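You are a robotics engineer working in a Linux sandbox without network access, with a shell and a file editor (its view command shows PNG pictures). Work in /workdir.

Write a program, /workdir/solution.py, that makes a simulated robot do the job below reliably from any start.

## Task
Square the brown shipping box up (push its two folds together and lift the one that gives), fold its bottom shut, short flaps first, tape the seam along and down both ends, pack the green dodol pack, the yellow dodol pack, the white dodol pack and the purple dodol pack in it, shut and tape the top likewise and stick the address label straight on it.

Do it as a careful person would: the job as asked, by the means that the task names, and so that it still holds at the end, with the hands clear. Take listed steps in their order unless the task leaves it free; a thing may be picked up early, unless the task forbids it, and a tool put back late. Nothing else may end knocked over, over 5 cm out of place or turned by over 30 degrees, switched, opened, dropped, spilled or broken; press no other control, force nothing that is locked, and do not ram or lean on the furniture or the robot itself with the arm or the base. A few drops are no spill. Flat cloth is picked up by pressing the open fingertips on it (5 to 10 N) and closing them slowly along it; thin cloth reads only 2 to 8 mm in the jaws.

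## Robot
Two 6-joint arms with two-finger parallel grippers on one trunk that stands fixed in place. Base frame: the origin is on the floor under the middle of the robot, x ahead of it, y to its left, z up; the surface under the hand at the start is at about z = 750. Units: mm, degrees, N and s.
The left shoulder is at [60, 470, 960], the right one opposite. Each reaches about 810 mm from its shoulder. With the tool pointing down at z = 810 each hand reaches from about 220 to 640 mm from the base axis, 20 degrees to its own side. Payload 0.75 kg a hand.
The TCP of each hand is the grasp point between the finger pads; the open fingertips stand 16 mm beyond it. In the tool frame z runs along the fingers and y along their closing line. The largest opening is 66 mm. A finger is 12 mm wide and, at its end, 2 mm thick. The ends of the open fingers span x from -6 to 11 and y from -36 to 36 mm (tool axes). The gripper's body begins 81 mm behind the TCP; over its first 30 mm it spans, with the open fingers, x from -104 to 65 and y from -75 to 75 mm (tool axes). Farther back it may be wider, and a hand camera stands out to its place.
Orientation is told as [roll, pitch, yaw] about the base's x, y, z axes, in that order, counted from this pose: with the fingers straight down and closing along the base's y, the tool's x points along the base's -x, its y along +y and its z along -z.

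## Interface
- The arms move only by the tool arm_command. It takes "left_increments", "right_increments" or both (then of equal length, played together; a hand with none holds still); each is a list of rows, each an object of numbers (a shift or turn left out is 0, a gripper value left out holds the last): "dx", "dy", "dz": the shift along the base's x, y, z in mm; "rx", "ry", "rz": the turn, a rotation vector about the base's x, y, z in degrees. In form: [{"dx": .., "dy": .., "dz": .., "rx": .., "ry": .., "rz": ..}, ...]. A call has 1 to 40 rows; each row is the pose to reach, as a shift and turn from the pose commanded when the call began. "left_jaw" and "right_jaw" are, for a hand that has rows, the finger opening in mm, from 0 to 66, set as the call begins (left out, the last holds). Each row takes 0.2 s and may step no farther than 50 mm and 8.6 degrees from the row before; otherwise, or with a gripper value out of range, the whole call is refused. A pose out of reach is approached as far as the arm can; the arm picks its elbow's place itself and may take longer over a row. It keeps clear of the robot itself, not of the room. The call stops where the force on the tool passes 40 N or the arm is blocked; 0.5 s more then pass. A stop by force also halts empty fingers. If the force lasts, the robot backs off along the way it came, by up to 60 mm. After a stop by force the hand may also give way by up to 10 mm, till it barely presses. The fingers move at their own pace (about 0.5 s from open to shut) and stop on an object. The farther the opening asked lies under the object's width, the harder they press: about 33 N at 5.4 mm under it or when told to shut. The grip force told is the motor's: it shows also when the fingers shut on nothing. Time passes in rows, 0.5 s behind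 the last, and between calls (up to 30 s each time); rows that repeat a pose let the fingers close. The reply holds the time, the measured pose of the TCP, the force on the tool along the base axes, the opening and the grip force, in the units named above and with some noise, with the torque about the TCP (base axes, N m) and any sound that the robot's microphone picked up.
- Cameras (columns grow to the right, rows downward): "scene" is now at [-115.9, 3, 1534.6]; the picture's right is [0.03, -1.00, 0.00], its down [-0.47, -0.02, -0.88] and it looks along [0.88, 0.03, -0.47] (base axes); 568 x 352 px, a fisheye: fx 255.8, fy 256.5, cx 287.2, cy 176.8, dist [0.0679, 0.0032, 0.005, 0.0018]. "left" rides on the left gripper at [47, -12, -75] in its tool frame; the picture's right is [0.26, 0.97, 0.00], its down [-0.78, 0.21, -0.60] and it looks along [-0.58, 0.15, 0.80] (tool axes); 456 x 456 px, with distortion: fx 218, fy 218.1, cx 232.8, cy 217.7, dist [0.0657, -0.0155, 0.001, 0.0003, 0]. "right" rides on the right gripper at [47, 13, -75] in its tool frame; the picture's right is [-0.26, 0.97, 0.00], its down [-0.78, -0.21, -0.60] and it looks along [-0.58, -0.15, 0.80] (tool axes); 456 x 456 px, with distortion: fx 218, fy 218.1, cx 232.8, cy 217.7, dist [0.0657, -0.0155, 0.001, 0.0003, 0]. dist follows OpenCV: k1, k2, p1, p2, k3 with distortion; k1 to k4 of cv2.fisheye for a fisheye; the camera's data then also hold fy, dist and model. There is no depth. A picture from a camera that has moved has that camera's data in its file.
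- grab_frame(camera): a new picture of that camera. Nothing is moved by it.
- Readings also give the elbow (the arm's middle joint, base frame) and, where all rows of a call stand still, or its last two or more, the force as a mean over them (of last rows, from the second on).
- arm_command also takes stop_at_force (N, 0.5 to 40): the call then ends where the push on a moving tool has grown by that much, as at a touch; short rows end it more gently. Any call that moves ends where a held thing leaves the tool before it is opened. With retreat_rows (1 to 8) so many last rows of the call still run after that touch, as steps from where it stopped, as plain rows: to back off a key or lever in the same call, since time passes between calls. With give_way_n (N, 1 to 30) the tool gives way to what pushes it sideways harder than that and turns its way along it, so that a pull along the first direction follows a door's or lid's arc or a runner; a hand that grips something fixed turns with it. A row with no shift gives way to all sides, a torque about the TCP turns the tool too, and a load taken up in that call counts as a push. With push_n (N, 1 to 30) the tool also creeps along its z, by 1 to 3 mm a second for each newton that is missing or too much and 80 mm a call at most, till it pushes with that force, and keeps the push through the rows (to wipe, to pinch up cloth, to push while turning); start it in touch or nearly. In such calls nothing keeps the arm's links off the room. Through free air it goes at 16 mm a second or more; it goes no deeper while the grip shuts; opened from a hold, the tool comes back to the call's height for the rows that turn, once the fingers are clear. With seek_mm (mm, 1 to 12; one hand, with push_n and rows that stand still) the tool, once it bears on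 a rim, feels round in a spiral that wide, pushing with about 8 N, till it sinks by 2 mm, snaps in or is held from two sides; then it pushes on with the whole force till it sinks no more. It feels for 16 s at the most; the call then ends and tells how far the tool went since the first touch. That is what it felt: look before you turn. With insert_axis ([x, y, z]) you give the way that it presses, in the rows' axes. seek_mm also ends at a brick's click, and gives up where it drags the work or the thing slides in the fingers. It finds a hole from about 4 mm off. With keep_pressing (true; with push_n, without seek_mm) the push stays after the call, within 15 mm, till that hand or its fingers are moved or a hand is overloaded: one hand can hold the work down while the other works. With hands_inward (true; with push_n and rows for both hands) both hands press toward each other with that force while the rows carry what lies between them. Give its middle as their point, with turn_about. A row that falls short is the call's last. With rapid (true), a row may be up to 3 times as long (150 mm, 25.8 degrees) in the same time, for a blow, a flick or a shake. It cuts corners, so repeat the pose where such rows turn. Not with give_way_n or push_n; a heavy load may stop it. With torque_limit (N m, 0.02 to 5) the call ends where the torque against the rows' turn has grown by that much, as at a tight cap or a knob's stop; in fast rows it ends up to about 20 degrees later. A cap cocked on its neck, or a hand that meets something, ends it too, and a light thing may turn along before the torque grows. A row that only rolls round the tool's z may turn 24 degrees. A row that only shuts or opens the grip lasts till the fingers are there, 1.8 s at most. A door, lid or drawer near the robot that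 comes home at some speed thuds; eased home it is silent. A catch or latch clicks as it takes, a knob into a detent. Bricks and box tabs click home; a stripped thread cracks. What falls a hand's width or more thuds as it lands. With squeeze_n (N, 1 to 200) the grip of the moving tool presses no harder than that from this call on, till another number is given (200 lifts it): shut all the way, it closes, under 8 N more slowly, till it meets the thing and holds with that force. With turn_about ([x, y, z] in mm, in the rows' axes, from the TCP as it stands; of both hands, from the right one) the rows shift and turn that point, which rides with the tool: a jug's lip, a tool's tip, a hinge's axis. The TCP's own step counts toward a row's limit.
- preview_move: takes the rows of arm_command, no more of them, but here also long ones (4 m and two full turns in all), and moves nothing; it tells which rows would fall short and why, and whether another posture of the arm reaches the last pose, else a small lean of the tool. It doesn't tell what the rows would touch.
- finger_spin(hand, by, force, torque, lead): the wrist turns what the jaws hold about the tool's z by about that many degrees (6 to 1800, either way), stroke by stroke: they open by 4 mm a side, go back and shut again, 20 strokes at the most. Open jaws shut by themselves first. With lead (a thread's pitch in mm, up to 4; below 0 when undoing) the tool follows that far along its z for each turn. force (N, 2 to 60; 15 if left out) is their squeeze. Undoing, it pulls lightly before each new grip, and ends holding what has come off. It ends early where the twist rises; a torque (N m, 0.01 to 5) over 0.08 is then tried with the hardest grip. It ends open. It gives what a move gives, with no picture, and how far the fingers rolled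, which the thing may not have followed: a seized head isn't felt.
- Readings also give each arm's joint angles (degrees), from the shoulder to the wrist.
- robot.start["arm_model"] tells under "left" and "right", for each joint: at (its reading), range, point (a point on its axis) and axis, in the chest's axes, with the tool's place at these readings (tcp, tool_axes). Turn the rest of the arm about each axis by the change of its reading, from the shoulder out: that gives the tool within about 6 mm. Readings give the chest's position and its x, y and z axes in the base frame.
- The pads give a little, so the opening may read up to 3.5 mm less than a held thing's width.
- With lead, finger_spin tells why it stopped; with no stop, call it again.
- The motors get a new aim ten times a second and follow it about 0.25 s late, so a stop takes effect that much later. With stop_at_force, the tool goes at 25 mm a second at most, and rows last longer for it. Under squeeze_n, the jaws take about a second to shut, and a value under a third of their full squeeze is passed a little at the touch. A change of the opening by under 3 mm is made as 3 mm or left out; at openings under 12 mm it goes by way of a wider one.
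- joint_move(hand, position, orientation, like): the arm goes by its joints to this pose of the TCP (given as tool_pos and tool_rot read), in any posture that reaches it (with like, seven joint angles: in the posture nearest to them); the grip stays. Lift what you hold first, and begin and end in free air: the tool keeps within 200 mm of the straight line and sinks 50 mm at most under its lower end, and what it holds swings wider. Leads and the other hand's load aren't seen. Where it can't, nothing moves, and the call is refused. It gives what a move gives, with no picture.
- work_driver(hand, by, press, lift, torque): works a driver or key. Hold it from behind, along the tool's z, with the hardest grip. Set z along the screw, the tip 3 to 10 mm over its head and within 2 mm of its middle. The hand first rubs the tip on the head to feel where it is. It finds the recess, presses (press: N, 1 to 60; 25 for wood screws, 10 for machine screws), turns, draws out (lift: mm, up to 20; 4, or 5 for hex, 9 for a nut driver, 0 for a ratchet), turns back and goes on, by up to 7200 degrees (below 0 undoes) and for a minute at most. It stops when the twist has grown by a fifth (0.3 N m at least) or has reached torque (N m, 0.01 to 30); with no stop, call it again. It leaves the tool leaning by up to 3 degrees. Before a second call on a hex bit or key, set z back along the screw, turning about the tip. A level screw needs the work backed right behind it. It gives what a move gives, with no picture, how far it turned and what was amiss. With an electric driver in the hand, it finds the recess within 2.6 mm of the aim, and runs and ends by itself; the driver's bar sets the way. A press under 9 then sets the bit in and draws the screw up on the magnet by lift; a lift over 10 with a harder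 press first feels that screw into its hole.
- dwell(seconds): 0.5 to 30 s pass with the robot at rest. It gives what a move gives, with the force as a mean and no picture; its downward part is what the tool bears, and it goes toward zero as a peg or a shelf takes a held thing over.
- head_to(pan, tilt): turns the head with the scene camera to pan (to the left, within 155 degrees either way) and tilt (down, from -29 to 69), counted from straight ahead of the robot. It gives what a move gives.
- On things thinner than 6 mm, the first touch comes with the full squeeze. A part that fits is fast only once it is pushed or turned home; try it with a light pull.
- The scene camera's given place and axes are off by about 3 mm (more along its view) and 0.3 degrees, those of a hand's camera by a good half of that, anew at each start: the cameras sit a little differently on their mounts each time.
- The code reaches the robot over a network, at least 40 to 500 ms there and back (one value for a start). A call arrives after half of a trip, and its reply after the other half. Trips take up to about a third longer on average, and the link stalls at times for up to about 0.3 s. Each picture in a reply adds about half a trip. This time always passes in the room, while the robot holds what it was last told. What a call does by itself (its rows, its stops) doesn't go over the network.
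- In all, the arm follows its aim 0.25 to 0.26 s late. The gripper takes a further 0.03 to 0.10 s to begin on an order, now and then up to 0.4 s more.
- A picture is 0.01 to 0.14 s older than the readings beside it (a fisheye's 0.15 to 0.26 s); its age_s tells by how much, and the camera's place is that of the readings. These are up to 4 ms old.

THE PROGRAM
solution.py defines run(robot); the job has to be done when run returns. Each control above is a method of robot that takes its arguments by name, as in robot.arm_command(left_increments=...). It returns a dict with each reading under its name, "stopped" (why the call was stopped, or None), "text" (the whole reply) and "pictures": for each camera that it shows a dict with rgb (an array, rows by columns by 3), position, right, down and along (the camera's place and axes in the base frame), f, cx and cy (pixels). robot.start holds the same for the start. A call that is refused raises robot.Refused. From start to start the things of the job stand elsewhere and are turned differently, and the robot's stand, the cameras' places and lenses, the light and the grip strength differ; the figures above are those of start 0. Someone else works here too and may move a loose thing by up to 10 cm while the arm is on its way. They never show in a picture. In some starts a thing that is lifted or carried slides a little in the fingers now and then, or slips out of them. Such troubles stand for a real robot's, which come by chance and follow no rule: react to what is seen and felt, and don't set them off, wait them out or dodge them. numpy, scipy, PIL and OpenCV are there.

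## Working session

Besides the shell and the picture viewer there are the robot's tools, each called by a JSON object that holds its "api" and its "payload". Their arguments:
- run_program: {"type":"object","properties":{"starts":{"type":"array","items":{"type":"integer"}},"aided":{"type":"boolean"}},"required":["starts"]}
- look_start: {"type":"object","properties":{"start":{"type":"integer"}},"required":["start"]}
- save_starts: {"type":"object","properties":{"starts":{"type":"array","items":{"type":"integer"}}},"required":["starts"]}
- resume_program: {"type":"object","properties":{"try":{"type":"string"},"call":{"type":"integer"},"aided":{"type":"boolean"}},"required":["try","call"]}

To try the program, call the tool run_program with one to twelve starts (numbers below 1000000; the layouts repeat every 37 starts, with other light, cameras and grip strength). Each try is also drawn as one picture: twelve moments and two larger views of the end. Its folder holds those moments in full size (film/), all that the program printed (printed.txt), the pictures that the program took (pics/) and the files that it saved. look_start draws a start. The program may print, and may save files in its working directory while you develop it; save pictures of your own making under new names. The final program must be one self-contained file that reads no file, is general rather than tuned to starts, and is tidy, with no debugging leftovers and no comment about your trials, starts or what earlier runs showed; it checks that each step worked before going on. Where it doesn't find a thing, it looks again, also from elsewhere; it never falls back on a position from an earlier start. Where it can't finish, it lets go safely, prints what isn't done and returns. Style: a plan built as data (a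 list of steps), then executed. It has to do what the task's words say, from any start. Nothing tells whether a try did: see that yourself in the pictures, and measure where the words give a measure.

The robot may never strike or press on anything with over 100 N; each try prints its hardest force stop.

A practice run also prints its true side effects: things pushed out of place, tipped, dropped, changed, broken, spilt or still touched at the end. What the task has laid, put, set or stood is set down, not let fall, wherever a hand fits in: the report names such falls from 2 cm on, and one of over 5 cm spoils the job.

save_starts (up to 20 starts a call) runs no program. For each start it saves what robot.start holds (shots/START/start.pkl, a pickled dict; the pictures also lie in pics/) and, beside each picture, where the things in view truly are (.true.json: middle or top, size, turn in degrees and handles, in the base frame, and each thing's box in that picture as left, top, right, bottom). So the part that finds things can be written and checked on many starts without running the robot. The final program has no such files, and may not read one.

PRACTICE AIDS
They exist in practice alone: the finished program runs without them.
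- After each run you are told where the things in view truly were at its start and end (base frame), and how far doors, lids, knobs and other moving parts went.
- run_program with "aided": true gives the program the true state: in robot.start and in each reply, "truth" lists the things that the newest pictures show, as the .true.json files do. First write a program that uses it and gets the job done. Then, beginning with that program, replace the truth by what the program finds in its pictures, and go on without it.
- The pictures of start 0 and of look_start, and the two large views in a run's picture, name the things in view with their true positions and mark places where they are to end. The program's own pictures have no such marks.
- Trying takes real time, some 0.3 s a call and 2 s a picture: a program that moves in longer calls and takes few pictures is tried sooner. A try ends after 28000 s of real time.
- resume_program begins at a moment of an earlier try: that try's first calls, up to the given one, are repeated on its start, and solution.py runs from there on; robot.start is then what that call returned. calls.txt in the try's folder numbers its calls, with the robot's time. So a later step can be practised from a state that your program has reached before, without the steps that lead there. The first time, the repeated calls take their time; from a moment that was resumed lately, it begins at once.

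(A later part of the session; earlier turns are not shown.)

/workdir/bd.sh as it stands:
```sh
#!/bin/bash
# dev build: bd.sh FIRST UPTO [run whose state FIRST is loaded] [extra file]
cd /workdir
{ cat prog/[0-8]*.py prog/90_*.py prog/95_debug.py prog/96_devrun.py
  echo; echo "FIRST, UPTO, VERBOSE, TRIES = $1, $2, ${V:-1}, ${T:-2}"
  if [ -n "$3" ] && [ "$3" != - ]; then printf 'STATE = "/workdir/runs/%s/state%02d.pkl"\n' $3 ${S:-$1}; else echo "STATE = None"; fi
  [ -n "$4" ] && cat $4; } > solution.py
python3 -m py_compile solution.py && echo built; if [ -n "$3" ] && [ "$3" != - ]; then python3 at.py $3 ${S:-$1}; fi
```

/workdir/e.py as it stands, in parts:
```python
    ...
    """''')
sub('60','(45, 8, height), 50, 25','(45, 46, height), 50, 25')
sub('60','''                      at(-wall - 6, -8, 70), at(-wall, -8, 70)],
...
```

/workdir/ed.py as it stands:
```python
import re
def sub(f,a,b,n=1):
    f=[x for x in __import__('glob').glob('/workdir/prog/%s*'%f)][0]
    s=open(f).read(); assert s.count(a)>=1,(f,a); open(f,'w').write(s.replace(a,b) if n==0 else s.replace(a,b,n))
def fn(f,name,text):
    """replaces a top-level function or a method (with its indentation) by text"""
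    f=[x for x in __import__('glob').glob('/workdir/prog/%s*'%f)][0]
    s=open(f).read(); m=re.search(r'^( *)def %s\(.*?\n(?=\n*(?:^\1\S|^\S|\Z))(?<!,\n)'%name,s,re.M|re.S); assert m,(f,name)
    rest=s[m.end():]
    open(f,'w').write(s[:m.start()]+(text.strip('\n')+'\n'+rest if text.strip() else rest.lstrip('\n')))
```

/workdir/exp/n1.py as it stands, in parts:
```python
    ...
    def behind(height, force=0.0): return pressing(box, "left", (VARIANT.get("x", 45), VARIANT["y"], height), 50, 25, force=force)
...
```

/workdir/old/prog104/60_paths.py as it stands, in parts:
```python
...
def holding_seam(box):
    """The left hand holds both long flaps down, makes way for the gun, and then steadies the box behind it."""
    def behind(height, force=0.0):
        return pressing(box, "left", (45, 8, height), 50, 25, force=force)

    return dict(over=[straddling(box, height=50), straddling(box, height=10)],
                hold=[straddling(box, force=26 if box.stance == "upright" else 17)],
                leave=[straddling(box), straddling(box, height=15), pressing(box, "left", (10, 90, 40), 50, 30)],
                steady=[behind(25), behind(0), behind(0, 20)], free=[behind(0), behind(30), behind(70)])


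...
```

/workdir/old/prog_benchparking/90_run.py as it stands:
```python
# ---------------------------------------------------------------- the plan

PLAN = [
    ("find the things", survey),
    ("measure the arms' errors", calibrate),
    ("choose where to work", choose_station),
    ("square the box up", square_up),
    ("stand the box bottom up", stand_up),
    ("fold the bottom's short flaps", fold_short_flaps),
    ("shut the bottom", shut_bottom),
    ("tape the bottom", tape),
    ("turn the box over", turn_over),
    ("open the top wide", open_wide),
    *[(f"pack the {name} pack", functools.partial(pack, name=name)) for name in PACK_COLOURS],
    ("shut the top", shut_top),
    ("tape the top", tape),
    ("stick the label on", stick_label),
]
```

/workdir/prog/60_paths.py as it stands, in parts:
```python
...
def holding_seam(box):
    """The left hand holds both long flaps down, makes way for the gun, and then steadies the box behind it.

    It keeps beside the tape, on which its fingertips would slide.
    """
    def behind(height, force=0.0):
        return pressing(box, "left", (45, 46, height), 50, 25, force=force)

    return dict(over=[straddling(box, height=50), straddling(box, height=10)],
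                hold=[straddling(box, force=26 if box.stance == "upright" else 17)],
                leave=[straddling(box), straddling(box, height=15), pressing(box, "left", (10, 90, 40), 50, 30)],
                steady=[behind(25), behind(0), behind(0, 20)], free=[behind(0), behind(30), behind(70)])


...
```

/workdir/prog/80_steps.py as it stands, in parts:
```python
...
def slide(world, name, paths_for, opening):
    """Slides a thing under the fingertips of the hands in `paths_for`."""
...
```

```bash
cd /workdir && python3 - <<'E'
from ed import *
sub('60','''    """The left hand holds both long flaps down, makes way for the gun, and then steadies the box behind it.

    It keeps beside the tape, on which its fingertips would slide.
    """
''','''    """The left hand holds both long flaps down, makes way for the gun, and then steadies the box behind it."""
''')
sub('60','(45, 46, height)','(45, 8, height)')
E
V=0 ./bd.sh 6 6 RUN exp/n1.py; cat prog/80_steps.py
```

```text
built
# ---------------------------------------------------------------- the steps

def close_in(world, name, hand, grasp):
    """Brings the open fingers round a pack, and draws back if it is no longer where it was."""
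    arm = world[hand]
    for by_feel in (False, False, True):
        paths = world.reach(name, lambda _: taking_pack(world.places[name], grasp), {hand: PACK_OPENING})
        for legs in (("come", "near"), ("grasp",)):
            world.play(paths, *legs, step=12)
            if gap(arm.T, arm.aim)[0] > 9 or not (by_feel or world.in_place(name, world.look(hand))):
                break
        else:
            return paths
        world.play(paths, "near", "come", step=12)
    raise Failed(f"cannot get the fingers round the {name} pack")


def take_pack(world, name, hand, grasp):
    world.rest(OTHER[hand])
    paths = close_in(world, name, hand, grasp)
    width = world.grip(hand, 0, squeeze=12)
    if np.abs(PACK_SIZE[1:] - 1 - width).min() > 4:
        raise Failed(f"the {name} pack is not square between the fingers")
    world[hand].hold(name, inv(grasp))
    world.play(paths, "lift", step=12)
    if on_its_side(world[hand]):
        raise Failed(f"the {name} pack lies on its side")


def on_its_side(arm):
    return arm.width < PACK_SIZE[1:].mean()


def release_pack(world, paths):
    (hand,) = paths
    for leg, step in (("come", 15), ("enter", 15), ("put", 5)):
        if not world[hand].has_hold:
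            raise Failed(f"the {world[hand].holds} pack has slipped")
        world.play(paths, leg, step=step)
    world.grip(hand, min(world[hand].width + 14.5, WIDE_OPEN))
    world[hand].hold(None)
    world.play(paths, "leave", step=20)


def put_pack(world, hand, place):
    arm, name = world[hand], world[hand].holds
    putting = tipping_pack if on_its_side(arm) else putting_pack
    paths = {hand: world.approach(hand, putting(place, inv(arm.in_hand)), but=name)}
    world.places[name] = place
    release_pack(world, paths)
    world.find(name, world.look(hand))


def slide(world, name, paths_for, opening):
    """Slides a thing under the fingertips of the hands in `paths_for`."""
    world.rest(*(hand for hand in SIDE if hand not in paths_for))
    paths = world.reach(name, lambda hand: paths_for[hand](world.place_of(name)), dict.fromkeys(paths_for, opening))
    world.play(paths, "come")
    world.play(paths, "press", "draw", step=6, turn=2)
    world.play(paths, "leave", step=10)


def slide_pack(world, name, goal):
    paths_for = functools.partial(sliding, goal=goal, spots=[PACK_SIZE * UP], force=8)
    hand = world.handy(paths_for(world.places[name]), 15.0, name)
    slide(world, name, {hand: paths_for}, 15.0)
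    world.places[name] = goal
    world.find(name, world.look(hand))


def slide_box(world, goal, paths_for):
    slide(world, "box", {hand: functools.partial(paths, goal=goal) for hand, paths in paths_for.items()}, WIDE_OPEN)
    world.box.place = goal
    world.rest(*SIDE)
    world.find_box()


def put_aside(world, *names):
    """Takes the named packs, or all that lie on the bench, to free waiting places."""
    names = list(names) or [name for name in PACK_COLOURS if world.places[name][2, 3] < DECK_Z - 1]
    grasps = [pack_grasp(tilt, ahead) for ahead in (0, -18, 18) for tilt in (10, 25, 40)]
    for spare in [world.caution] + [0] * 9:
        if not names:
            return world.rest(*SIDE)
        if move := plan_taking(world, names, grasps,
                               lambda hand, grasp: putting_pack(waiting_place(world, hand), grasp), spare):
            name, hand, grasp = move
            take_pack(world, name, hand, grasp)
            put_pack(world, hand, waiting_place(world, hand))
            names.remove(name)
        else:
            name = min(names, key=lambda name: world.places[name][0, 3])
            slide_pack(world, name, freer_place(world, name))
    raise Failed("the packs cannot be put aside")


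def turn_box(world, goal):
    """Brings the open box to a place, unless it is there."""
    for _ in range(3):
        if alike(world.box.place, goal, 14, 4):
            return
        paths = world.reach("box", lambda _: turning(world.box, goal), {"right": PINCH_OPENING})
        carry_box(world, paths, world.box.but(place=goal))
    raise Failed("the box does not stay where it is put")


def carry_box(world, paths, result):
    """Carries the box by one flap."""
    world.box_may_be = [world.box, result]
    world.play(paths, "come", "grasp", step=12)
    if not 0.5 < world.grip("right", 0) < 8:
        raise Failed("the flap is not between the fingers")
    world.play(paths, "lift", step=8)
    world.play(paths, "carry", step=15, turn=5)
    world.play(paths, "put", step=6)
    world.box = result
    world.grip("right", PINCH_OPENING)
    world.play(paths, "leave", step=15)
    world.find_box(world.look("scene"))


def lay_out(world):
    """Brings the lying box to where it can be squared up; gives the shift that it needs meanwhile."""
    for spare in [world.caution] + [0] * 6:
        if (shift := squaring_shift(world, world.box, spare)) is not None:
            return shift
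        goal = next_place(world)
        if world.box.square < AGAPE:
            slide_box(world, goal, sliders(world, world.box.place, goal))
        else:
            paths = world.reach("box", lambda _: dragging(world.box, goal), {"right": PINCH_OPENING})
            carry_box(world, paths, world.box.but(place=goal))
    raise Failed("the box does not stay where it is put")


def loosen(world):
    for openings in LOOSENING_OPENINGS:
        if world.box.square < LOOSE:
            lay_out(world)
            paths = world.reach("box", lambda hand: loosening(world.box, hand, openings[hand], world.attempt), openings)
            world.box_may_be = [world.box.but(square=square) for square in (25, 42, 2)]
            world.play(paths, "come")
            world.play(paths, "push", step=4)
            if world["right"].opening > openings["right"] + 1.2:
                # The fold has got between the fingers, so the leading one is too high.
                world.play(paths, "off", step=8)
                continue
            world.play(paths, "lift", step=6)
            gave = norm(apply(world["left"].T, TIP) - apply(world["right"].T, TIP)) < LENGTH + WIDTH - 2
            world.wait(8 if gave else 1)
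            world.play(paths, *(["leave"] if gave else ["lower", "off"]), step=8)
            world.rest(*SIDE)
            world.find_box(like=world.box_may_be)
    if world.box.square < LOOSE:
        raise Failed("neither fold gives")


def square_up(world):
    for seconds in (30, 60, 90):
        if world.box.square > SQUARE:
            return
        shift = lay_out(world)
        paths = world.reach("box", lambda hand: squaring(world.box, shift, hand), SQUARING_OPENINGS)
        place = world.box.place @ pose(None, -shift * X)
        world.box_may_be = [Box("lying", place, square) for square in (90, 72, 52, 28, 2)]
        world.play(paths, "come")
        world.play(paths, "grip", step=5)
        world.play(paths, "lift", step=10)
        # A stop by force here means that the creases are at their end.
        with contextlib.suppress(Failed):
            world.play(paths, "overbend", step=8)
        world.wait(seconds)
        world.play(paths, "ease", step=10)
        world.play(paths, "leave", step=12)
        world.box = Box("lying", place)
        world.rest(*SIDE)
        world.find_box(like=world.box_may_be)
    if world.box.square <= SQUARE:
        raise Failed("the box does not stay square")


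def stand_up(world):
    goal = crosswise(world.station)
    if world.box.stance == "lying":
        paths = world.reach("box", lambda _: standing_up(world.box, goal), {"right": PINCH_OPENING})
        carry_box(world, paths, Box("bottom up", goal, 180 - world.box.square))


def fold_short_flaps(world):
    turn_box(world, crosswise(world.station))
    paths = world.reach("box", lambda hand: overbending(world.box, hand), dict.fromkeys(SIDE, OVERBENDING_OPENING))
    world.play(paths, "come")
    world.play(paths, "fold", step=8)
    down = world.arrived(19)
    world.wait(25)
    world.play(paths, "leave", step=12)
    if not down:
        raise Failed("the short flaps do not go down")
    world.box.flaps[[NEAR, FAR]] = 92
    world.find_box(world.look("scene"))


def straddle(world, paths):
    """With both long flaps down under the two hands, the left one takes them over."""
    left, right = ({hand: paths[hand]} for hand in SIDE)
    if not world.arrived(18):
        raise Failed("the long flaps do not go down")
    world.box.flaps[:] = 90
    world.play(right, "hold", step=5, turn=3)
    world.wait(15)
    world["left"].tip = vec(11, 34, 16)
    world.play(left, "swing", step=4, turn=3)
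    world["left"].tip = vec(11, 0, 16)
    world.play(left, "hold", step=4, turn=3)
    world.play(right, "leave", step=12)


def shut_long_flaps(world):
    if world.taped == world.box.stance:
        return
    if world.box.flaps[[LEFT, RIGHT]].max() < 20:
        turn_box(world, world.station)
    realign(world)
    paths = world.reach("box", lambda hand: shutting_long(world.box, hand), BOTH_OPEN)
    world.box_may_be = world.box.sprung((LEFT, RIGHT), (90, 55, 25, 0))
    world.play(paths, "come")
    world.play(paths, "fold", step=8)
    straddle(world, paths)


def realign(world):
    """Slides the standing box back to its station, if it has strayed and the hands can get at it."""
    def paths_for(hand):
        return realigning(world.box, world.station, hand)

    for _ in range(2):
        if not alike(world.box.place, world.station, *((10, 3) if world.caution else (18, 5))) and all(
                world[hand].best_path(paths_for(hand), hand_points(WIDE_OPEN), world.things("box") + world.bounds, 5)
                for hand in SIDE):
            paths = world.reach("box", paths_for, BOTH_OPEN)
            world.play(paths, "come", step=15)
            world.play(paths, "clasp", "slide", step=4, turn=2)
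            world.play(paths, "leave", step=12)
            world.box.place = world.station
            world.rest(*SIDE)
            world.find_box()


def shut_top(world):
    if world.taped == world.box.stance:
        return
    realign(world)
    if world.box.flaps[[LEFT, RIGHT]].min() > 35:
        return shut_long_flaps(world)
    short = world.reach("box", lambda hand: shutting_short(world.box, hand), SHORT_OPENINGS)
    left, right = ({hand: short[hand]} for hand in SIDE)
    world.play(short, "come")
    world.play(short, "fold", step=8)
    if not world.arrived(18):
        raise Failed("the short flaps do not go down")
    world.play(right, "span", "press", step=4)
    world.play(left, "leave", step=12)
    world.box.flaps[[NEAR, FAR]] = 90
    world.box_may_be = world.box.sprung((LEFT, RIGHT), (90, 55, 25, -10))
    paths = {}
    for hand in SIDE:
        paths.update(world.reach("box", lambda _: shutting_long(world.box, hand), {hand: WIDE_OPEN}))
        world.play({hand: paths[hand]}, "come")
        world.play({hand: paths[hand]}, "fold", step=8)
        if hand == "left":
            world.box.flaps[LEFT] = 90
            world.play(paths, "press")
            world.play(right, "leave", step=12)
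    straddle(world, paths)


def right_gun(world):
    """Topples and turns a gun that has fallen, till it lies so that it can be taken."""
    for _ in range(6):
        if world.shapes["gun"] is not GUN:
            paths = world.reach("gun", lambda _: toppling(world.shapes["gun"].at(world.places["gun"])), {"right": 0.0})
            world.play(paths, "come", step=15)
            world.play(paths, "push", step=3)
        elif world.guns_place is None or world["right"].best_path(
                taking_gun(world.places["gun"]), hand_points(GUN_OPENING), world.things("gun") + world.bounds, 1):
            return
        else:
            paths = world.reach("gun", lambda _: swivelling(world.places["gun"], world.guns_place),
                                {"right": GUN_OPENING})
            world.play(paths, "come", "grasp", step=10)
            world.grip("right", 0, squeeze=15)
            world.play(paths, "slide", step=8, turn=4)
            world.grip("right", GUN_OPENING)
        world.play(paths, "leave", step=15)
        world.rest("right")
        world.find("gun", like=GUN_STANCES)
    raise Failed("the gun does not lie so that it can be taken")


def take_gun(world):
    right_gun(world)
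    arm = world["right"]
    last = world.places["gun"]
    paths = world.reach("gun", lambda _: taking_gun(world.places["gun"]), {"right": GUN_OPENING})
    # Where someone else has put the gun is its place from then on.
    if world.guns_place is None or (gap(last, world.places["gun"])[0] > 25 and not world.attempt):
        world.guns_place = world.places["gun"]
    world.play(paths, "come", "grasp", step=10)
    if not 18 < world.grip("right", 0) < 26:
        raise Failed("the gun's handle is not between the fingers")
    arm.hold("gun", GUN_SETTLED)
    world.play(paths, "lift", step=8)


def put_gun_back(world):
    arm = world["right"]
    world.places["gun"] = world.guns_place
    paths = {"right": world.approach("right", putting_gun(world.places["gun"], arm.in_hand), but="gun")}
    world.play(paths, "come", "lower", step=12)
    world.play(paths, "put", step=4)
    world.grip("right", GUN_OPENING)
    arm.hold(None)
    world.play(paths, "leave", step=12)
    world.find("gun", world.look("right"))


def return_gun(world):
    """Sees to it that the gun lies in its place, also after a fall."""
    for _ in range(3):
        if world["right"].holds:
            put_gun_back(world)
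        if world.shapes["gun"] is GUN and np.less(gap(world.places["gun"], world.guns_place), (30, 18)).all():
            return
        take_gun(world)
    raise Failed("the gun does not stay in its place")


def roller_depth(world):
    """How far the roller is below the lid. A push on it pries the fingers apart, and the gun sinks in the grip."""
    arm = world["right"]
    return ROLLER_PER_PRYING * (arm.opening - GUN_HANDLE) - apply(inv(world.box.lid) @ arm.T, arm.tip)[2]


def tape(world):
    """Tapes the seam while the left hand holds the flaps down. The tape rips off the roll as it sticks."""
    if world.taped == world.box.stance:
        return
    arm = world["right"]

    def paths(hold=None):
        right = taping(world.box, arm.in_hand)
        return dict({"left": bracing(left["left"][hold][-1], right)} if hold else {}, right=right)

    take_gun(world)
    world.find_box(world.look("scene"))
    left = {"left": holding_seam(world.box)}
    world.approach("right", [paths()["right"]])
    world.find_in_hand("right", world.look("scene"), world.look("right"))
    arm.tip = apply(arm.in_hand, ROLLER)
    rips = world.sounds.count("rip")
    world.play(paths(), "come", step=20, turn=5)
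    world.play(paths("hold"), "touch", step=4)
    rips = max(rips + 1, world.sounds.count("rip"))
    begun = any(world.sounds.count("rip") > rips for _ in world.listening(paths("hold"), "start"))
    world.play(paths("hold"), "up", "begin", step=5, turn=3)
    world.play(left, "leave", step=12)
    world.follow_box()
    world.play(paths(), "along", step=5, turn=3)
    world.play(left, "steady", step=8)
    world.follow_box()
    world.play(paths("steady"), "over", step=4, turn=3)
    for sunk, _ in enumerate(world.listening(paths("steady"), "sink")):
        if roller_depth(world) > 16:
            break
    for heard in world.listening(paths("steady"), "down", sunk):
        if (ended := "rip" in heard and roller_depth(world) > 33) or roller_depth(world) > 55:
            break
    for heard in world.listening(paths("steady"), "cut"):
        if "snap" in heard:
            break
    world.play(paths("steady"), "off", step=4, turn=3)
    if begun and ended:
        world.taped = world.box.stance
    world.play(paths(), "leave", step=15)
    world.play(left, "free", step=15)


def check_tape(world):
    world.rest(*SIDE)
    view = world.look("scene")
    lid = world.find_box(view, like=world.box.sprung((LEFT, RIGHT), (90, 55))).lid
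    heard, world.taped = world.taped == world.box.stance, None
    if not heard:
        raise Failed("the tape was not heard to stick down both ends")
    if world.box.flaps.min() < 70 or not tape_shows(view, lid, np.outer(np.linspace(-103, 103, 12), X)):
        raise Failed("the seam is not taped all along")
    world.box.flaps[:] = 90
    for wall, hand in ((NEAR, "left"), (FAR, "right")):
        leg = OUTWARD[wall] * (LENGTH / 2 + BOARD) - np.outer((14, 32, 52), UP)
        if wall == FAR or not tape_shows(view, lid, leg):
            if not tape_shows(world.look_at(hand, apply(lid, leg[1]), 180, lid[:3, :3] @ OUTWARD[wall]), lid, leg):
                raise Failed("the tape does not go down both ends")
    world.rest(*SIDE)


def turn_over(world):
    if world.box.stance == "upright":
        return
    if world.attempt:
        realign(world)
    goal = landing(world.station)
    world.box_may_be = [world.box, Box("upright", goal)]
    paths = world.reach("box", lambda hand: flipping(world.box, goal, hand), BOTH_OPEN)
    world.play(paths, "come", step=20)
    world.play(paths, "clasp", step=4)
    world.play(paths, "lift", step=10)
    world.play(paths, "rise", step=15, turn=4)
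    world.play(paths, "roll", turn=5)
    world.play(paths, "lower", step=15, turn=4)
    world.play(paths, "put", step=5)
    world.box = Box("upright", goal)
    world.play(paths, "leave", step=10)
    world.find_box(world.look("scene"))


def open_wide(world):
    turn_box(world, world.station)
    paths = world.reach("box", lambda hand: flaring(world.box, hand), BOTH_OPEN)
    world.play(paths, "come", "enter", step=15)
    world.play(paths, "bend", step=6)
    world.wait(8)
    world.play(paths, "leave", step=12)
    world.box.flaps = FLARED.copy()
    world.rest(*SIDE)
    world.find_box()


def pack(world, name):
    def plan(spare):
        return plan_taking(world, [name], [pack_grasp(*SLOTS[name][2:])],
                           lambda _, grasp: packing(world.box, name, grasp), spare)

    if not plan(0):
        realign(world)
    if not plan(world.caution):
        put_aside(world, name)
    if not (move := plan(0)):
        raise Failed(f"no hand can bring the {name} pack into the box")
    hand = move[1]
    take_pack(world, *move)
    paths = world.reach("box", lambda _: packing(world.box, name, inv(world[hand].in_hand)), {hand: None})
    release_pack(world, paths)
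    if share_of(world.look(hand), name, apply(slot_place(world.box, name), PACK_TOP)) < 0.2:
        raise Failed(f"the {name} pack is not in its place in the box")
    del world.places[name]


def take_label(world):
    """Peels the label off the feeder, unless that is done."""
    world.rest(*SIDE)
    view = world.look("scene")
    world.find_box(view)
    world.find("feeder", view)
    if share_of(view, "white", apply(world.places["feeder"] @ LABEL_ON_FEEDER, LABEL_POINTS)) < 0.3:
        return
    for arm in world.arms.values():
        arm.hold(None)
    world.shapes["feeder"] = SHAPES["feeder"]
    for spare in (world.caution, 0, 0, 0):
        if plan := plan_labelling(world, world.box, spare):
            break
        goal = labelling_place(world)
        slide_box(world, goal, sliders(world, world.box.place, goal))
    else:
        raise Failed("the box does not stay where it is put")
    hand, grasp = plan
    paths = world.reach("feeder", lambda _: [taking_label(world.places["feeder"], grasp)], {hand: LABEL_OPENING})
    world.play(paths, "come", "grasp", step=8)
    world.grip(hand, 0)
    world[hand].hold("label", inv(grasp) @ LABEL_DROOP)
    world.shapes["feeder"] = FEEDER
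    world.play(paths, "peel", step=5, turn=3)


def lay_label(world):
    """The hand that holds the label lays it on the lid, and lets go while the other one presses it on."""
    for hand in [hand for hand in SIDE if world[hand].holds == "label"]:
        arm, helper = world[hand], OTHER[hand]

        def paths(_):
            return [laying_label(world.box, LABEL_DROOP @ inv(arm.in_hand))]

        world.reach("box", paths, {hand: None})
        view = world.look_at(helper, apply(arm.T, TIP + 30 * UP), 230)
        world.find_in_hand(hand, world.look("scene"), view)
        world.find_box(world.look("scene"), view)
        laying = {hand: world.approach(hand, paths(hand))}
        world.play(laying, "come", step=10)
        world.play(laying, "lay", step=4)
        arm.hold(None)
        dabs = dabbing(world.box.lid @ LABEL_SPOT, LABEL_DABS[:1])
        pressing = {helper: world.approach(helper, dabs, DAB_OPENING, also=arm.solids().grown(6))}
        world.play(pressing, "come", "press", step=5)
        world.play(laying, "ease", jaws={hand: 12}, hold=3)
        world.play(laying, "leave", step=3)
        world.play(laying, "away", step=15)
        world.play(pressing, "leave", step=10)


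def find_label(world):
    """Where the label lies on the lid, in the lid's frame."""
    world.rest(*SIDE)
    views = [world.look("scene")]
    lid = world.find_box(*views).lid
    hand = min(SIDE, key=lambda hand: norm(world[hand].shoulder - lid[:3, 3]))
    views.append(world.look_at(hand, apply(lid, LABEL_SPOT[:3, 3]), 240))
    numbers, counts = fit_edges(views, lambda p: LABEL.at(lid @ slid(raised(LABEL_SPOT, 0.5), p)), np.zeros(3),
                                (15, 15, 10), world.things(), (16, 8, 4, 2))
    if counts[:, 1].sum() < max(10, 0.3 * counts[:, 0].sum()):
        raise Failed("the label is not on the lid")
    return slid(LABEL_SPOT, numbers)


def press_label(world):
    spot = find_label(world)
    hand = world.handy(dabbing(world.box.lid @ spot, LABEL_DABS), DAB_OPENING, "box")
    world.rest(OTHER[hand])
    paths = world.reach("box", lambda _: dabbing(world.box.lid @ spot, LABEL_DABS), {hand: DAB_OPENING})
    world.play(paths, "come", "dab", step=6)
    world.play(paths, "leave", step=15)
    askew = yaw_of(find_label(world))
    world.rest(*SIDE)
    if abs(askew) > 6:
        print(f"The label sticks {askew:.0f} degrees askew.")


def put_down(world, hand):
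    """Empties a hand: what it still holds goes back; what it has lost is sought below it."""
    arm, name = world[hand], world[hand].holds
    if name == "label":
        return
    if name and arm.has_hold:
        return put_gun_back(world) if name == "gun" else put_pack(world, hand, waiting_place(world, hand))
    if name:
        x, y = arm.held.at(arm.T).middles[0, :2]
        world.places[name] = level(x, y, DECK_Z if x < DECK_EDGE else BENCH_Z, 0)
    arm.hold(None)
    if arm.pinches:
        world.grip(hand, min(max(arm.opening + 15, PINCH_OPENING), WIDE_OPEN))


def let_go(world):
    """Frees the hands and takes them out of the way."""
    for hand in SIDE:
        world.swing(hand, world[hand].q)
    for hand in sorted(SIDE, key=lambda h: not world[h].holds):
        put_down(world, hand)
        world.rest(hand)


def take_stock(world):
    """After a mishap: looks where the things are and what has become of the box."""
    let_go(world)
    if world.station is not None:
        view = world.look("scene")
        world.find_box(view, like=[world.box] + world.box_may_be)
        for name in list(world.places):
            world.find(name, view, like=GUN_STANCES if name == "gun" else ())

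Traceback (most recent call last):
  File "/workdir/at.py", line 6, in <module>
    with open(f'/workdir/runs/{run}/state%02d.pkl'%state,'rb') as f: calls=Unpickler(f).load()[0]
         ~~~~^^^^^^^^^^^^^^^^^^^^^^^^^^^^^^^^^^^^^^^^^^^^^^^^^
FileNotFoundError: [Errno 2] No such file or directory: '/workdir/runs/RUN/state06.pkl'
```

{"api": "resume_program", "payload": {"try": "104_start48", "call": 178, "aided": true}}

```text
start 48: the program crashed; ended at 551 s after 0 calls; force stops 0; side effects: order soursop is still touched; order ginger is still touched; order coconut is still touched; order yam is still touched; picture: runs/111_start48/film.png
truly, at the start (base frame, mm): green dodol pack middle [339.0, 109.0, 768.0], turned 26.0 degrees; brown shipping box inside top [448.0, -198.0, 833.0], turned -90.0 degrees; yellow dodol pack middle [328.0, -37.0, 768.0], turned 105.0 degrees; white dodol pack middle [491.0, 111.0, 768.0], turned -54.0 degrees; purple dodol pack middle [498.0, -2.0, 768.0], turned 6.0 degrees; address label middle [613.0, 57.0, 825.0], turned -90.0 degrees; brown shipping box left bottom flap middle [405.0, -167.0, 758.0], turned to 0.0 degrees (shut 90.0, open 0.0); brown shipping box front bottom flap middle [401.0, -198.0, 752.0], turned to 0.0 degrees (shut 90.0, open 0.0); brown shipping box left wall middle [490.0, -167.0, 758.0], turned to 2.0 degrees (shut 90.0, open 0.0); brown shipping box back bottom flap middle [401.0, -357.0, 761.0], turned to 0.0 degrees (shut 90.0, open 0.0); brown shipping box back wall middle [490.0, -357.0, 761.0], turned to 178.0 degrees (shut 90.0, open 0.0); brown shipping box left top flap middle [575.0, -167.0, 758.0], turned to 0.0 degrees (shut 90.0, open 0.0); brown shipping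 box front top flap middle [579.0, -198.0, 752.0], turned to 0.0 degrees (shut 90.0, open 0.0)
truly, at the end (base frame, mm): brown shipping box middle [292.0, -67.0, 879.0], turned -89.0 degrees; green dodol pack middle [57.0, 81.0, 851.0], turned -91.0 degrees; brown shipping box inside top [374.0, -66.0, 921.0], turned -89.0 degrees; yellow dodol pack middle [-43.0, 80.0, 851.0], turned 90.0 degrees; white dodol pack middle [58.0, 212.0, 851.0], turned -90.0 degrees; purple dodol pack middle [-42.0, 211.0, 851.0], turned -90.0 degrees; address label middle [613.0, 57.0, 825.0], turned -90.0 degrees; brown shipping box back bottom flap middle [456.0, -67.0, 968.0], turned to 0.2 degrees (shut 90.0, open 0.0); brown shipping box right bottom flap middle [375.0, -138.0, 923.0], turned to 90.1 degrees (shut 90.0, open 0.0); brown shipping box left bottom flap middle [373.0, 4.0, 924.0], turned to 89.4 degrees (shut 90.0, open 0.0); brown shipping box front bottom flap middle [292.0, -67.0, 968.0], turned to -0.7 degrees (shut 90.0, open 0.0); brown shipping box right wall middle [376.0, -179.0, 879.0], turned to 89.4 degrees (shut 90.0, open 0.0); brown shipping box left wall middle [373.0, 45.0, 879.0], turned to 89.4 degrees (shut 90.0, open 0.0); brown shipping box back wall middle [456.0, -67.0, 879.0], turned to 90.6 degrees (shut 90.0, open 0.0); brown shipping box back top flap middle [456.0, -67.0, 790.0], turned to -0.0 degrees (shut 90.0, open 0.0); brown shipping box front top flap middle [293.0, -67.0, 790.0], turned to 1.0 degrees (shut 90.0, open 0.0)
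truly, parts that move: brown shipping box left bottom flap turns from 90 (shut) to 0 (open) degrees: 0 at the start, 0 to 146.9 on the way, 89.4 at the end; brown shipping box front bottom flap turns from 90 (shut) to 0 (open) degrees: 0 at the start, -0.7 to 0.1 on the way, -0.7 at the end; brown shipping box left wall turns from 90 (shut) to 0 (open) degrees: 2 at the start, 2 to 135 on the way, 89.4 at the end; brown shipping box back bottom flap turns from 90 (shut) to 0 (open) degrees: 0 at the start, -2 to 1.2 on the way, 0.2 at the end; brown shipping box back wall turns from 90 (shut) to 0 (open) degrees: 178 at the start, 45 to 178 on the way, 90.6 at the end; brown shipping box left top flap turns from 90 (shut) to 0 (open) degrees: 0 at the start, 0 to 0 on the way, 0 at the end; brown shipping box front top flap turns from 90 (shut) to 0 (open) degrees: 0 at the start, 0 to 1.2 on the way, 1 at the end; brown shipping box back top flap turns from 90 (shut) to 0 (open) degrees: 0 at the start, -0.2 to 0.6 on the way, -0 at the end
Traceback (most recent call last):
  File "solution.py", line 2768, in run
    load_state(world, STATE)
    ~~~~~~~~~~^^^^^^^^^^^^^^
  File "solution.py", line 2737, in load_state
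    with open(path, "rb") as f: calls, state, truth = Unpickler(f).load()
         ~~~~^^^^^^^^^^^^
FileNotFoundError: [Errno 2] No such file or directory: '/workdir/runs/RUN/state06.pkl'
```

```bash
cd /workdir && cat bd.sh && V=0 ./bd.sh 6 6 104_start48 exp/n1.py; cat prog/90_run.py
```

```text
#!/bin/bash
# dev build: bd.sh FIRST UPTO [run whose state FIRST is loaded] [extra file]
cd /workdir
{ cat prog/[0-8]*.py prog/90_*.py prog/95_debug.py prog/96_devrun.py
  echo; echo "FIRST, UPTO, VERBOSE, TRIES = $1, $2, ${V:-1}, ${T:-2}"
  if [ -n "$3" ] && [ "$3" != - ]; then printf 'STATE = "/workdir/runs/%s/state%02d.pkl"\n' $3 ${S:-$1}; else echo "STATE = None"; fi
  [ -n "$4" ] && cat $4; } > solution.py
python3 -m py_compile solution.py && echo built; if [ -n "$3" ] && [ "$3" != - ]; then python3 at.py $3 ${S:-$1}; fi
built
resume 104_start48 call 178 ['178', '551.0', 's', 'grab_frame'] grab_frame
# ---------------------------------------------------------------- the plan

# Each step is a task and its actions. A step that goes wrong is begun anew, from what the cameras then show.
PLAN = [
    ("find the things", survey),
    ("measure the arms' errors", calibrate, choose_station),
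    ("put the packs aside", put_aside),
    ("square the box up", loosen, square_up),
    ("stand the box bottom up", stand_up),
    ("fold the bottom's short flaps", fold_short_flaps),
    ("shut and tape the bottom", shut_long_flaps, tape, return_gun, check_tape),
    ("turn the box over", turn_over),
    ("open the top wide", open_wide),
    *[(f"pack the {name} pack", functools.partial(pack, name=name)) for name in PACK_COLOURS],
    ("shut and tape the top", shut_top, tape, return_gun, check_tape),
    ("lay the label on the lid", take_label, lay_label),
    ("press the label down", press_label),
]
ATTEMPTS = 8


def carry_out(world, task, actions):
    """Tries a step till it has worked; tells whether it has."""
    world.box_may_be = []
    for attempt in range(ATTEMPTS):
        try:
            world.attempt = attempt
            if attempt:
                take_stock(world)
            for action in actions:
                action(world)
            return True
        except Failed as trouble:
            print(f"Trying to {task}: {trouble}.")
    return False


def run(robot):
    world = World(robot)
    for number, (task, *actions) in enumerate(PLAN):
        if not carry_out(world, task, actions):
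            with contextlib.suppress(Failed):
                let_go(world)
            print("Not done:", "; ".join(task for task, *_ in PLAN[number:]))
            return
    print("The box is packed, taped and labelled.")
```

{"api": "resume_program", "payload": {"try": "104_start48", "call": 178, "aided": true}}

```text
start 48: the program ran to its end; ended at 1390 s after 293 calls; force stops 0; side effects: order soursop is still touched; order ginger is still touched; order coconut is still touched; order yam is still touched; picture: runs/112_start48/film.png
truly, at the start (base frame, mm): green dodol pack middle [339.0, 109.0, 768.0], turned 26.0 degrees; brown shipping box inside top [448.0, -198.0, 833.0], turned -90.0 degrees; yellow dodol pack middle [328.0, -37.0, 768.0], turned 105.0 degrees; white dodol pack middle [491.0, 111.0, 768.0], turned -54.0 degrees; purple dodol pack middle [498.0, -2.0, 768.0], turned 6.0 degrees; address label middle [613.0, 57.0, 825.0], turned -90.0 degrees; brown shipping box left bottom flap middle [405.0, -167.0, 758.0], turned to 0.0 degrees (shut 90.0, open 0.0); brown shipping box front bottom flap middle [401.0, -198.0, 752.0], turned to 0.0 degrees (shut 90.0, open 0.0); brown shipping box left wall middle [490.0, -167.0, 758.0], turned to 2.0 degrees (shut 90.0, open 0.0); brown shipping box back bottom flap middle [401.0, -357.0, 761.0], turned to 0.0 degrees (shut 90.0, open 0.0); brown shipping box back wall middle [490.0, -357.0, 761.0], turned to 178.0 degrees (shut 90.0, open 0.0); brown shipping box left top flap middle [575.0, -167.0, 758.0], turned to 0.0 degrees (shut 90.0, open 0.0); brown shipping box front top flap middle [579.0, -198.0, 752.0], turned to 0.0 degrees (shut 90.0, open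 0.0)
truly, at the end (base frame, mm): brown shipping box middle [344.0, -112.0, 879.0], turned -25.0 degrees; green dodol pack middle [57.0, 81.0, 851.0], turned -91.0 degrees; brown shipping box inside top [378.0, -38.0, 921.0], turned -25.0 degrees; yellow dodol pack middle [-43.0, 80.0, 851.0], turned 90.0 degrees; white dodol pack middle [58.0, 212.0, 851.0], turned -90.0 degrees; purple dodol pack middle [-42.0, 211.0, 851.0], turned -90.0 degrees; address label middle [613.0, 57.0, 825.0], turned -90.0 degrees; red tape gun middle [509.0, -604.0, 779.0], turned 10.0 degrees
truly, parts that move: brown shipping box left bottom flap turns from 90 (shut) to 0 (open) degrees: 0 at the start, 0 to 90.5 on the way, 90.5 at the end; brown shipping box front bottom flap turns from 90 (shut) to 0 (open) degrees: 0 at the start, -2.3 to 90.3 on the way, 90.3 at the end; brown shipping box left wall turns from 90 (shut) to 0 (open) degrees: 2 at the start, 2 to 89.4 on the way, 88.3 at the end; brown shipping box back bottom flap turns from 90 (shut) to 0 (open) degrees: 0 at the start, 0 to 90.3 on the way, 90.3 at the end; brown shipping box back wall turns from 90 (shut) to 0 (open) degrees: 178 at the start, 90.6 to 178 on the way, 91.7 at the end; brown shipping box left top flap turns from 90 (shut) to 0 (open) degrees: 0 at the start, 0 to 0 on the way, 0 at the end; brown shipping box front top flap turns from 90 (shut) to 0 (open) degrees: 0 at the start, -5.7 to 5.8 on the way, -0.6 at the end; brown shipping box right bottom flap turns from 90 (shut) to 0 (open) degrees: 90.1 at the start, 90 to 90.3 on the way, 90.1 at the end

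 8 0.7 20 0 7 (-129,2,-5|-1,-3,0|j21.8) (-126,10,-17|22,-8,2|j22.1)R [d23T17](-125,12,-22|22,-8,2|j22.1)R [d28T22](-126,13,-29|22,-8,2|j22.1) (-126,13,-43|22,-8,2|j22.1)R [d48T43]rrrrS True
 8 0.7 27 0 7 (-129,1,-6|2,-2,0|j21.8) (-125,-4,-27|2,-2,0|j23.7)R [d32T27](-124,-5,-39|2,-2,0|j23.4)R [d43T39]rrrS True
 8 1.0 27 0 7 (-127,1,-4|-2,-2,-0|j21.8) (-125,-6,-29|-2,-2,-0|j23.7)R [d33T29](-124,-6,-39|-2,-2,-0|j23.7)R [d45T39]rrrS True
 8 0.7 32 0 7 (-127,2,-6|-2,-3,1|j21.8) (-125,-4,-32|-2,-3,1|j24.0)R [d37T32]rrrS True
```

```bash
cd /workdir && python3 - <<'E'
from ed import *
sub('60','behind(0, 20)]','behind(0, 27)]')
E
cat runs/109_start58/printed.txt | tail -30; tail -50 runs/109_start58/calls.txt; ls runs/109_start58/; ls runs/109_start58/pics | tail -20
```

```text
[d20]FAILED 6@266 the tape was not heard to stick down both ends check_tape rrrrrrrrrrrrrrrrS
    box b 392 -58 -19 sq 91 [90 90 90 90]
[d19]FAILED 6@357 the tape was not heard to stick down both ends check_tape rrrrrrrrrrrrrrrrS
    box b 391 -52 -21 sq 91 [90 90 90 90]
[d18]FAILED 6@442 a move was stopped: row 29 (right hand): the held thing left the tool return_gun put_gun_back rrrrrrrrrrrrrrrrS
    box b 378 -38 -25 sq 91 [90 90 90 90]
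[d28]FAILED 6@581 the tape was not heard to stick down both ends check_tape rrrrrrrrrrrrrrrrS
    box b 384 -52 -20 sq 93 [90 90 90 90]
[d25]FAILED 6@666 the tape was not heard to stick down both ends check_tape rrrrrrrrrrrrrrrrS
    box b 383 -48 -20 sq 93 [90 90 90 90]
[d19]FAILED 6@748 a move was stopped: row 8 (right hand): the held thing left the tool return_gun put_gun_back rrrrrrrrrrrrrrrrS thud 
    box b 381 -39 -25 sq 93 [90 90 90 90]
FAILED 6@759 cannot find the gun take_stock find_thing 
    box b 392 -55 -19 sq 93 [90 90 90 90]
FAILED 6@769 cannot find the gun take_stock find_thing 
    box b 392 -55 -19 sq 93 [90 90 90 90]
723 2430.6 s arm_command
724 2432.3 s arm_command
725 2433.5 s arm_command
726 2434.7 s arm_command
727 2435.9 s arm_command
728 2437.1 s arm_command
729 2438.4 s arm_command
730 2439.6 s arm_command
731 2440.8 s arm_command
732 2441.9 s arm_command
733 2443.1 s arm_command
734 2444.3 s arm_command
735 2445.5 s arm_command
736 2446.6 s arm_command
737 2447.8 s arm_command
738 2452.0 s arm_command
739 2455.4 s arm_command
740 2456.9 s arm_command
741 2458.5 s arm_command
742 2460.1 s arm_command
743 2463.8 s arm_command
744 2468.2 s arm_command
745 2471.7 s arm_command
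746 2481.0 s arm_command
747 2483.9 s arm_command
748 2485.1 s joint_move
749 2485.6 s grab_frame
750 2486.3 s grab_frame
751 2487.1 s grab_frame
752 2488.6 s joint_move
753 2489.8 s joint_move
754 2493.7 s arm_command
755 2501.9 s arm_command
756 2502.4 s grab_frame
757 2514.8 s grab_frame
758 2537.7 s arm_command
759 2538.2 s grab_frame
760 2547.3 s grab_frame
761 2548.1 s grab_frame
762 2548.9 s grab_frame
763 2550.4 s joint_move
764 2551.6 s joint_move
765 2556.2 s arm_command
766 2556.7 s grab_frame
767 2568.5 s grab_frame
768 2590.0 s arm_command
769 2590.4 s grab_frame
770 2598.7 s grab_frame
771 2599.4 s grab_frame
772 2600.2 s grab_frame
calls.txt
film
film.png
pics
printed.txt
record.pkl
solution.py
state01.pkl
state02.pkl
state03.pkl
state04.pkl
state05.pkl
state06.pkl
state86.pkl
796_right.json
796_right.png
797_scene.json
797_scene.png
798_left.json
798_left.png
799_right.json
799_right.png
803_scene.json
803_scene.png
804_scene.json
804_scene.png
806_right.json
806_right.png
807_scene.json
807_scene.png
808_left.json
808_left.png
809_right.json
809_right.png
```

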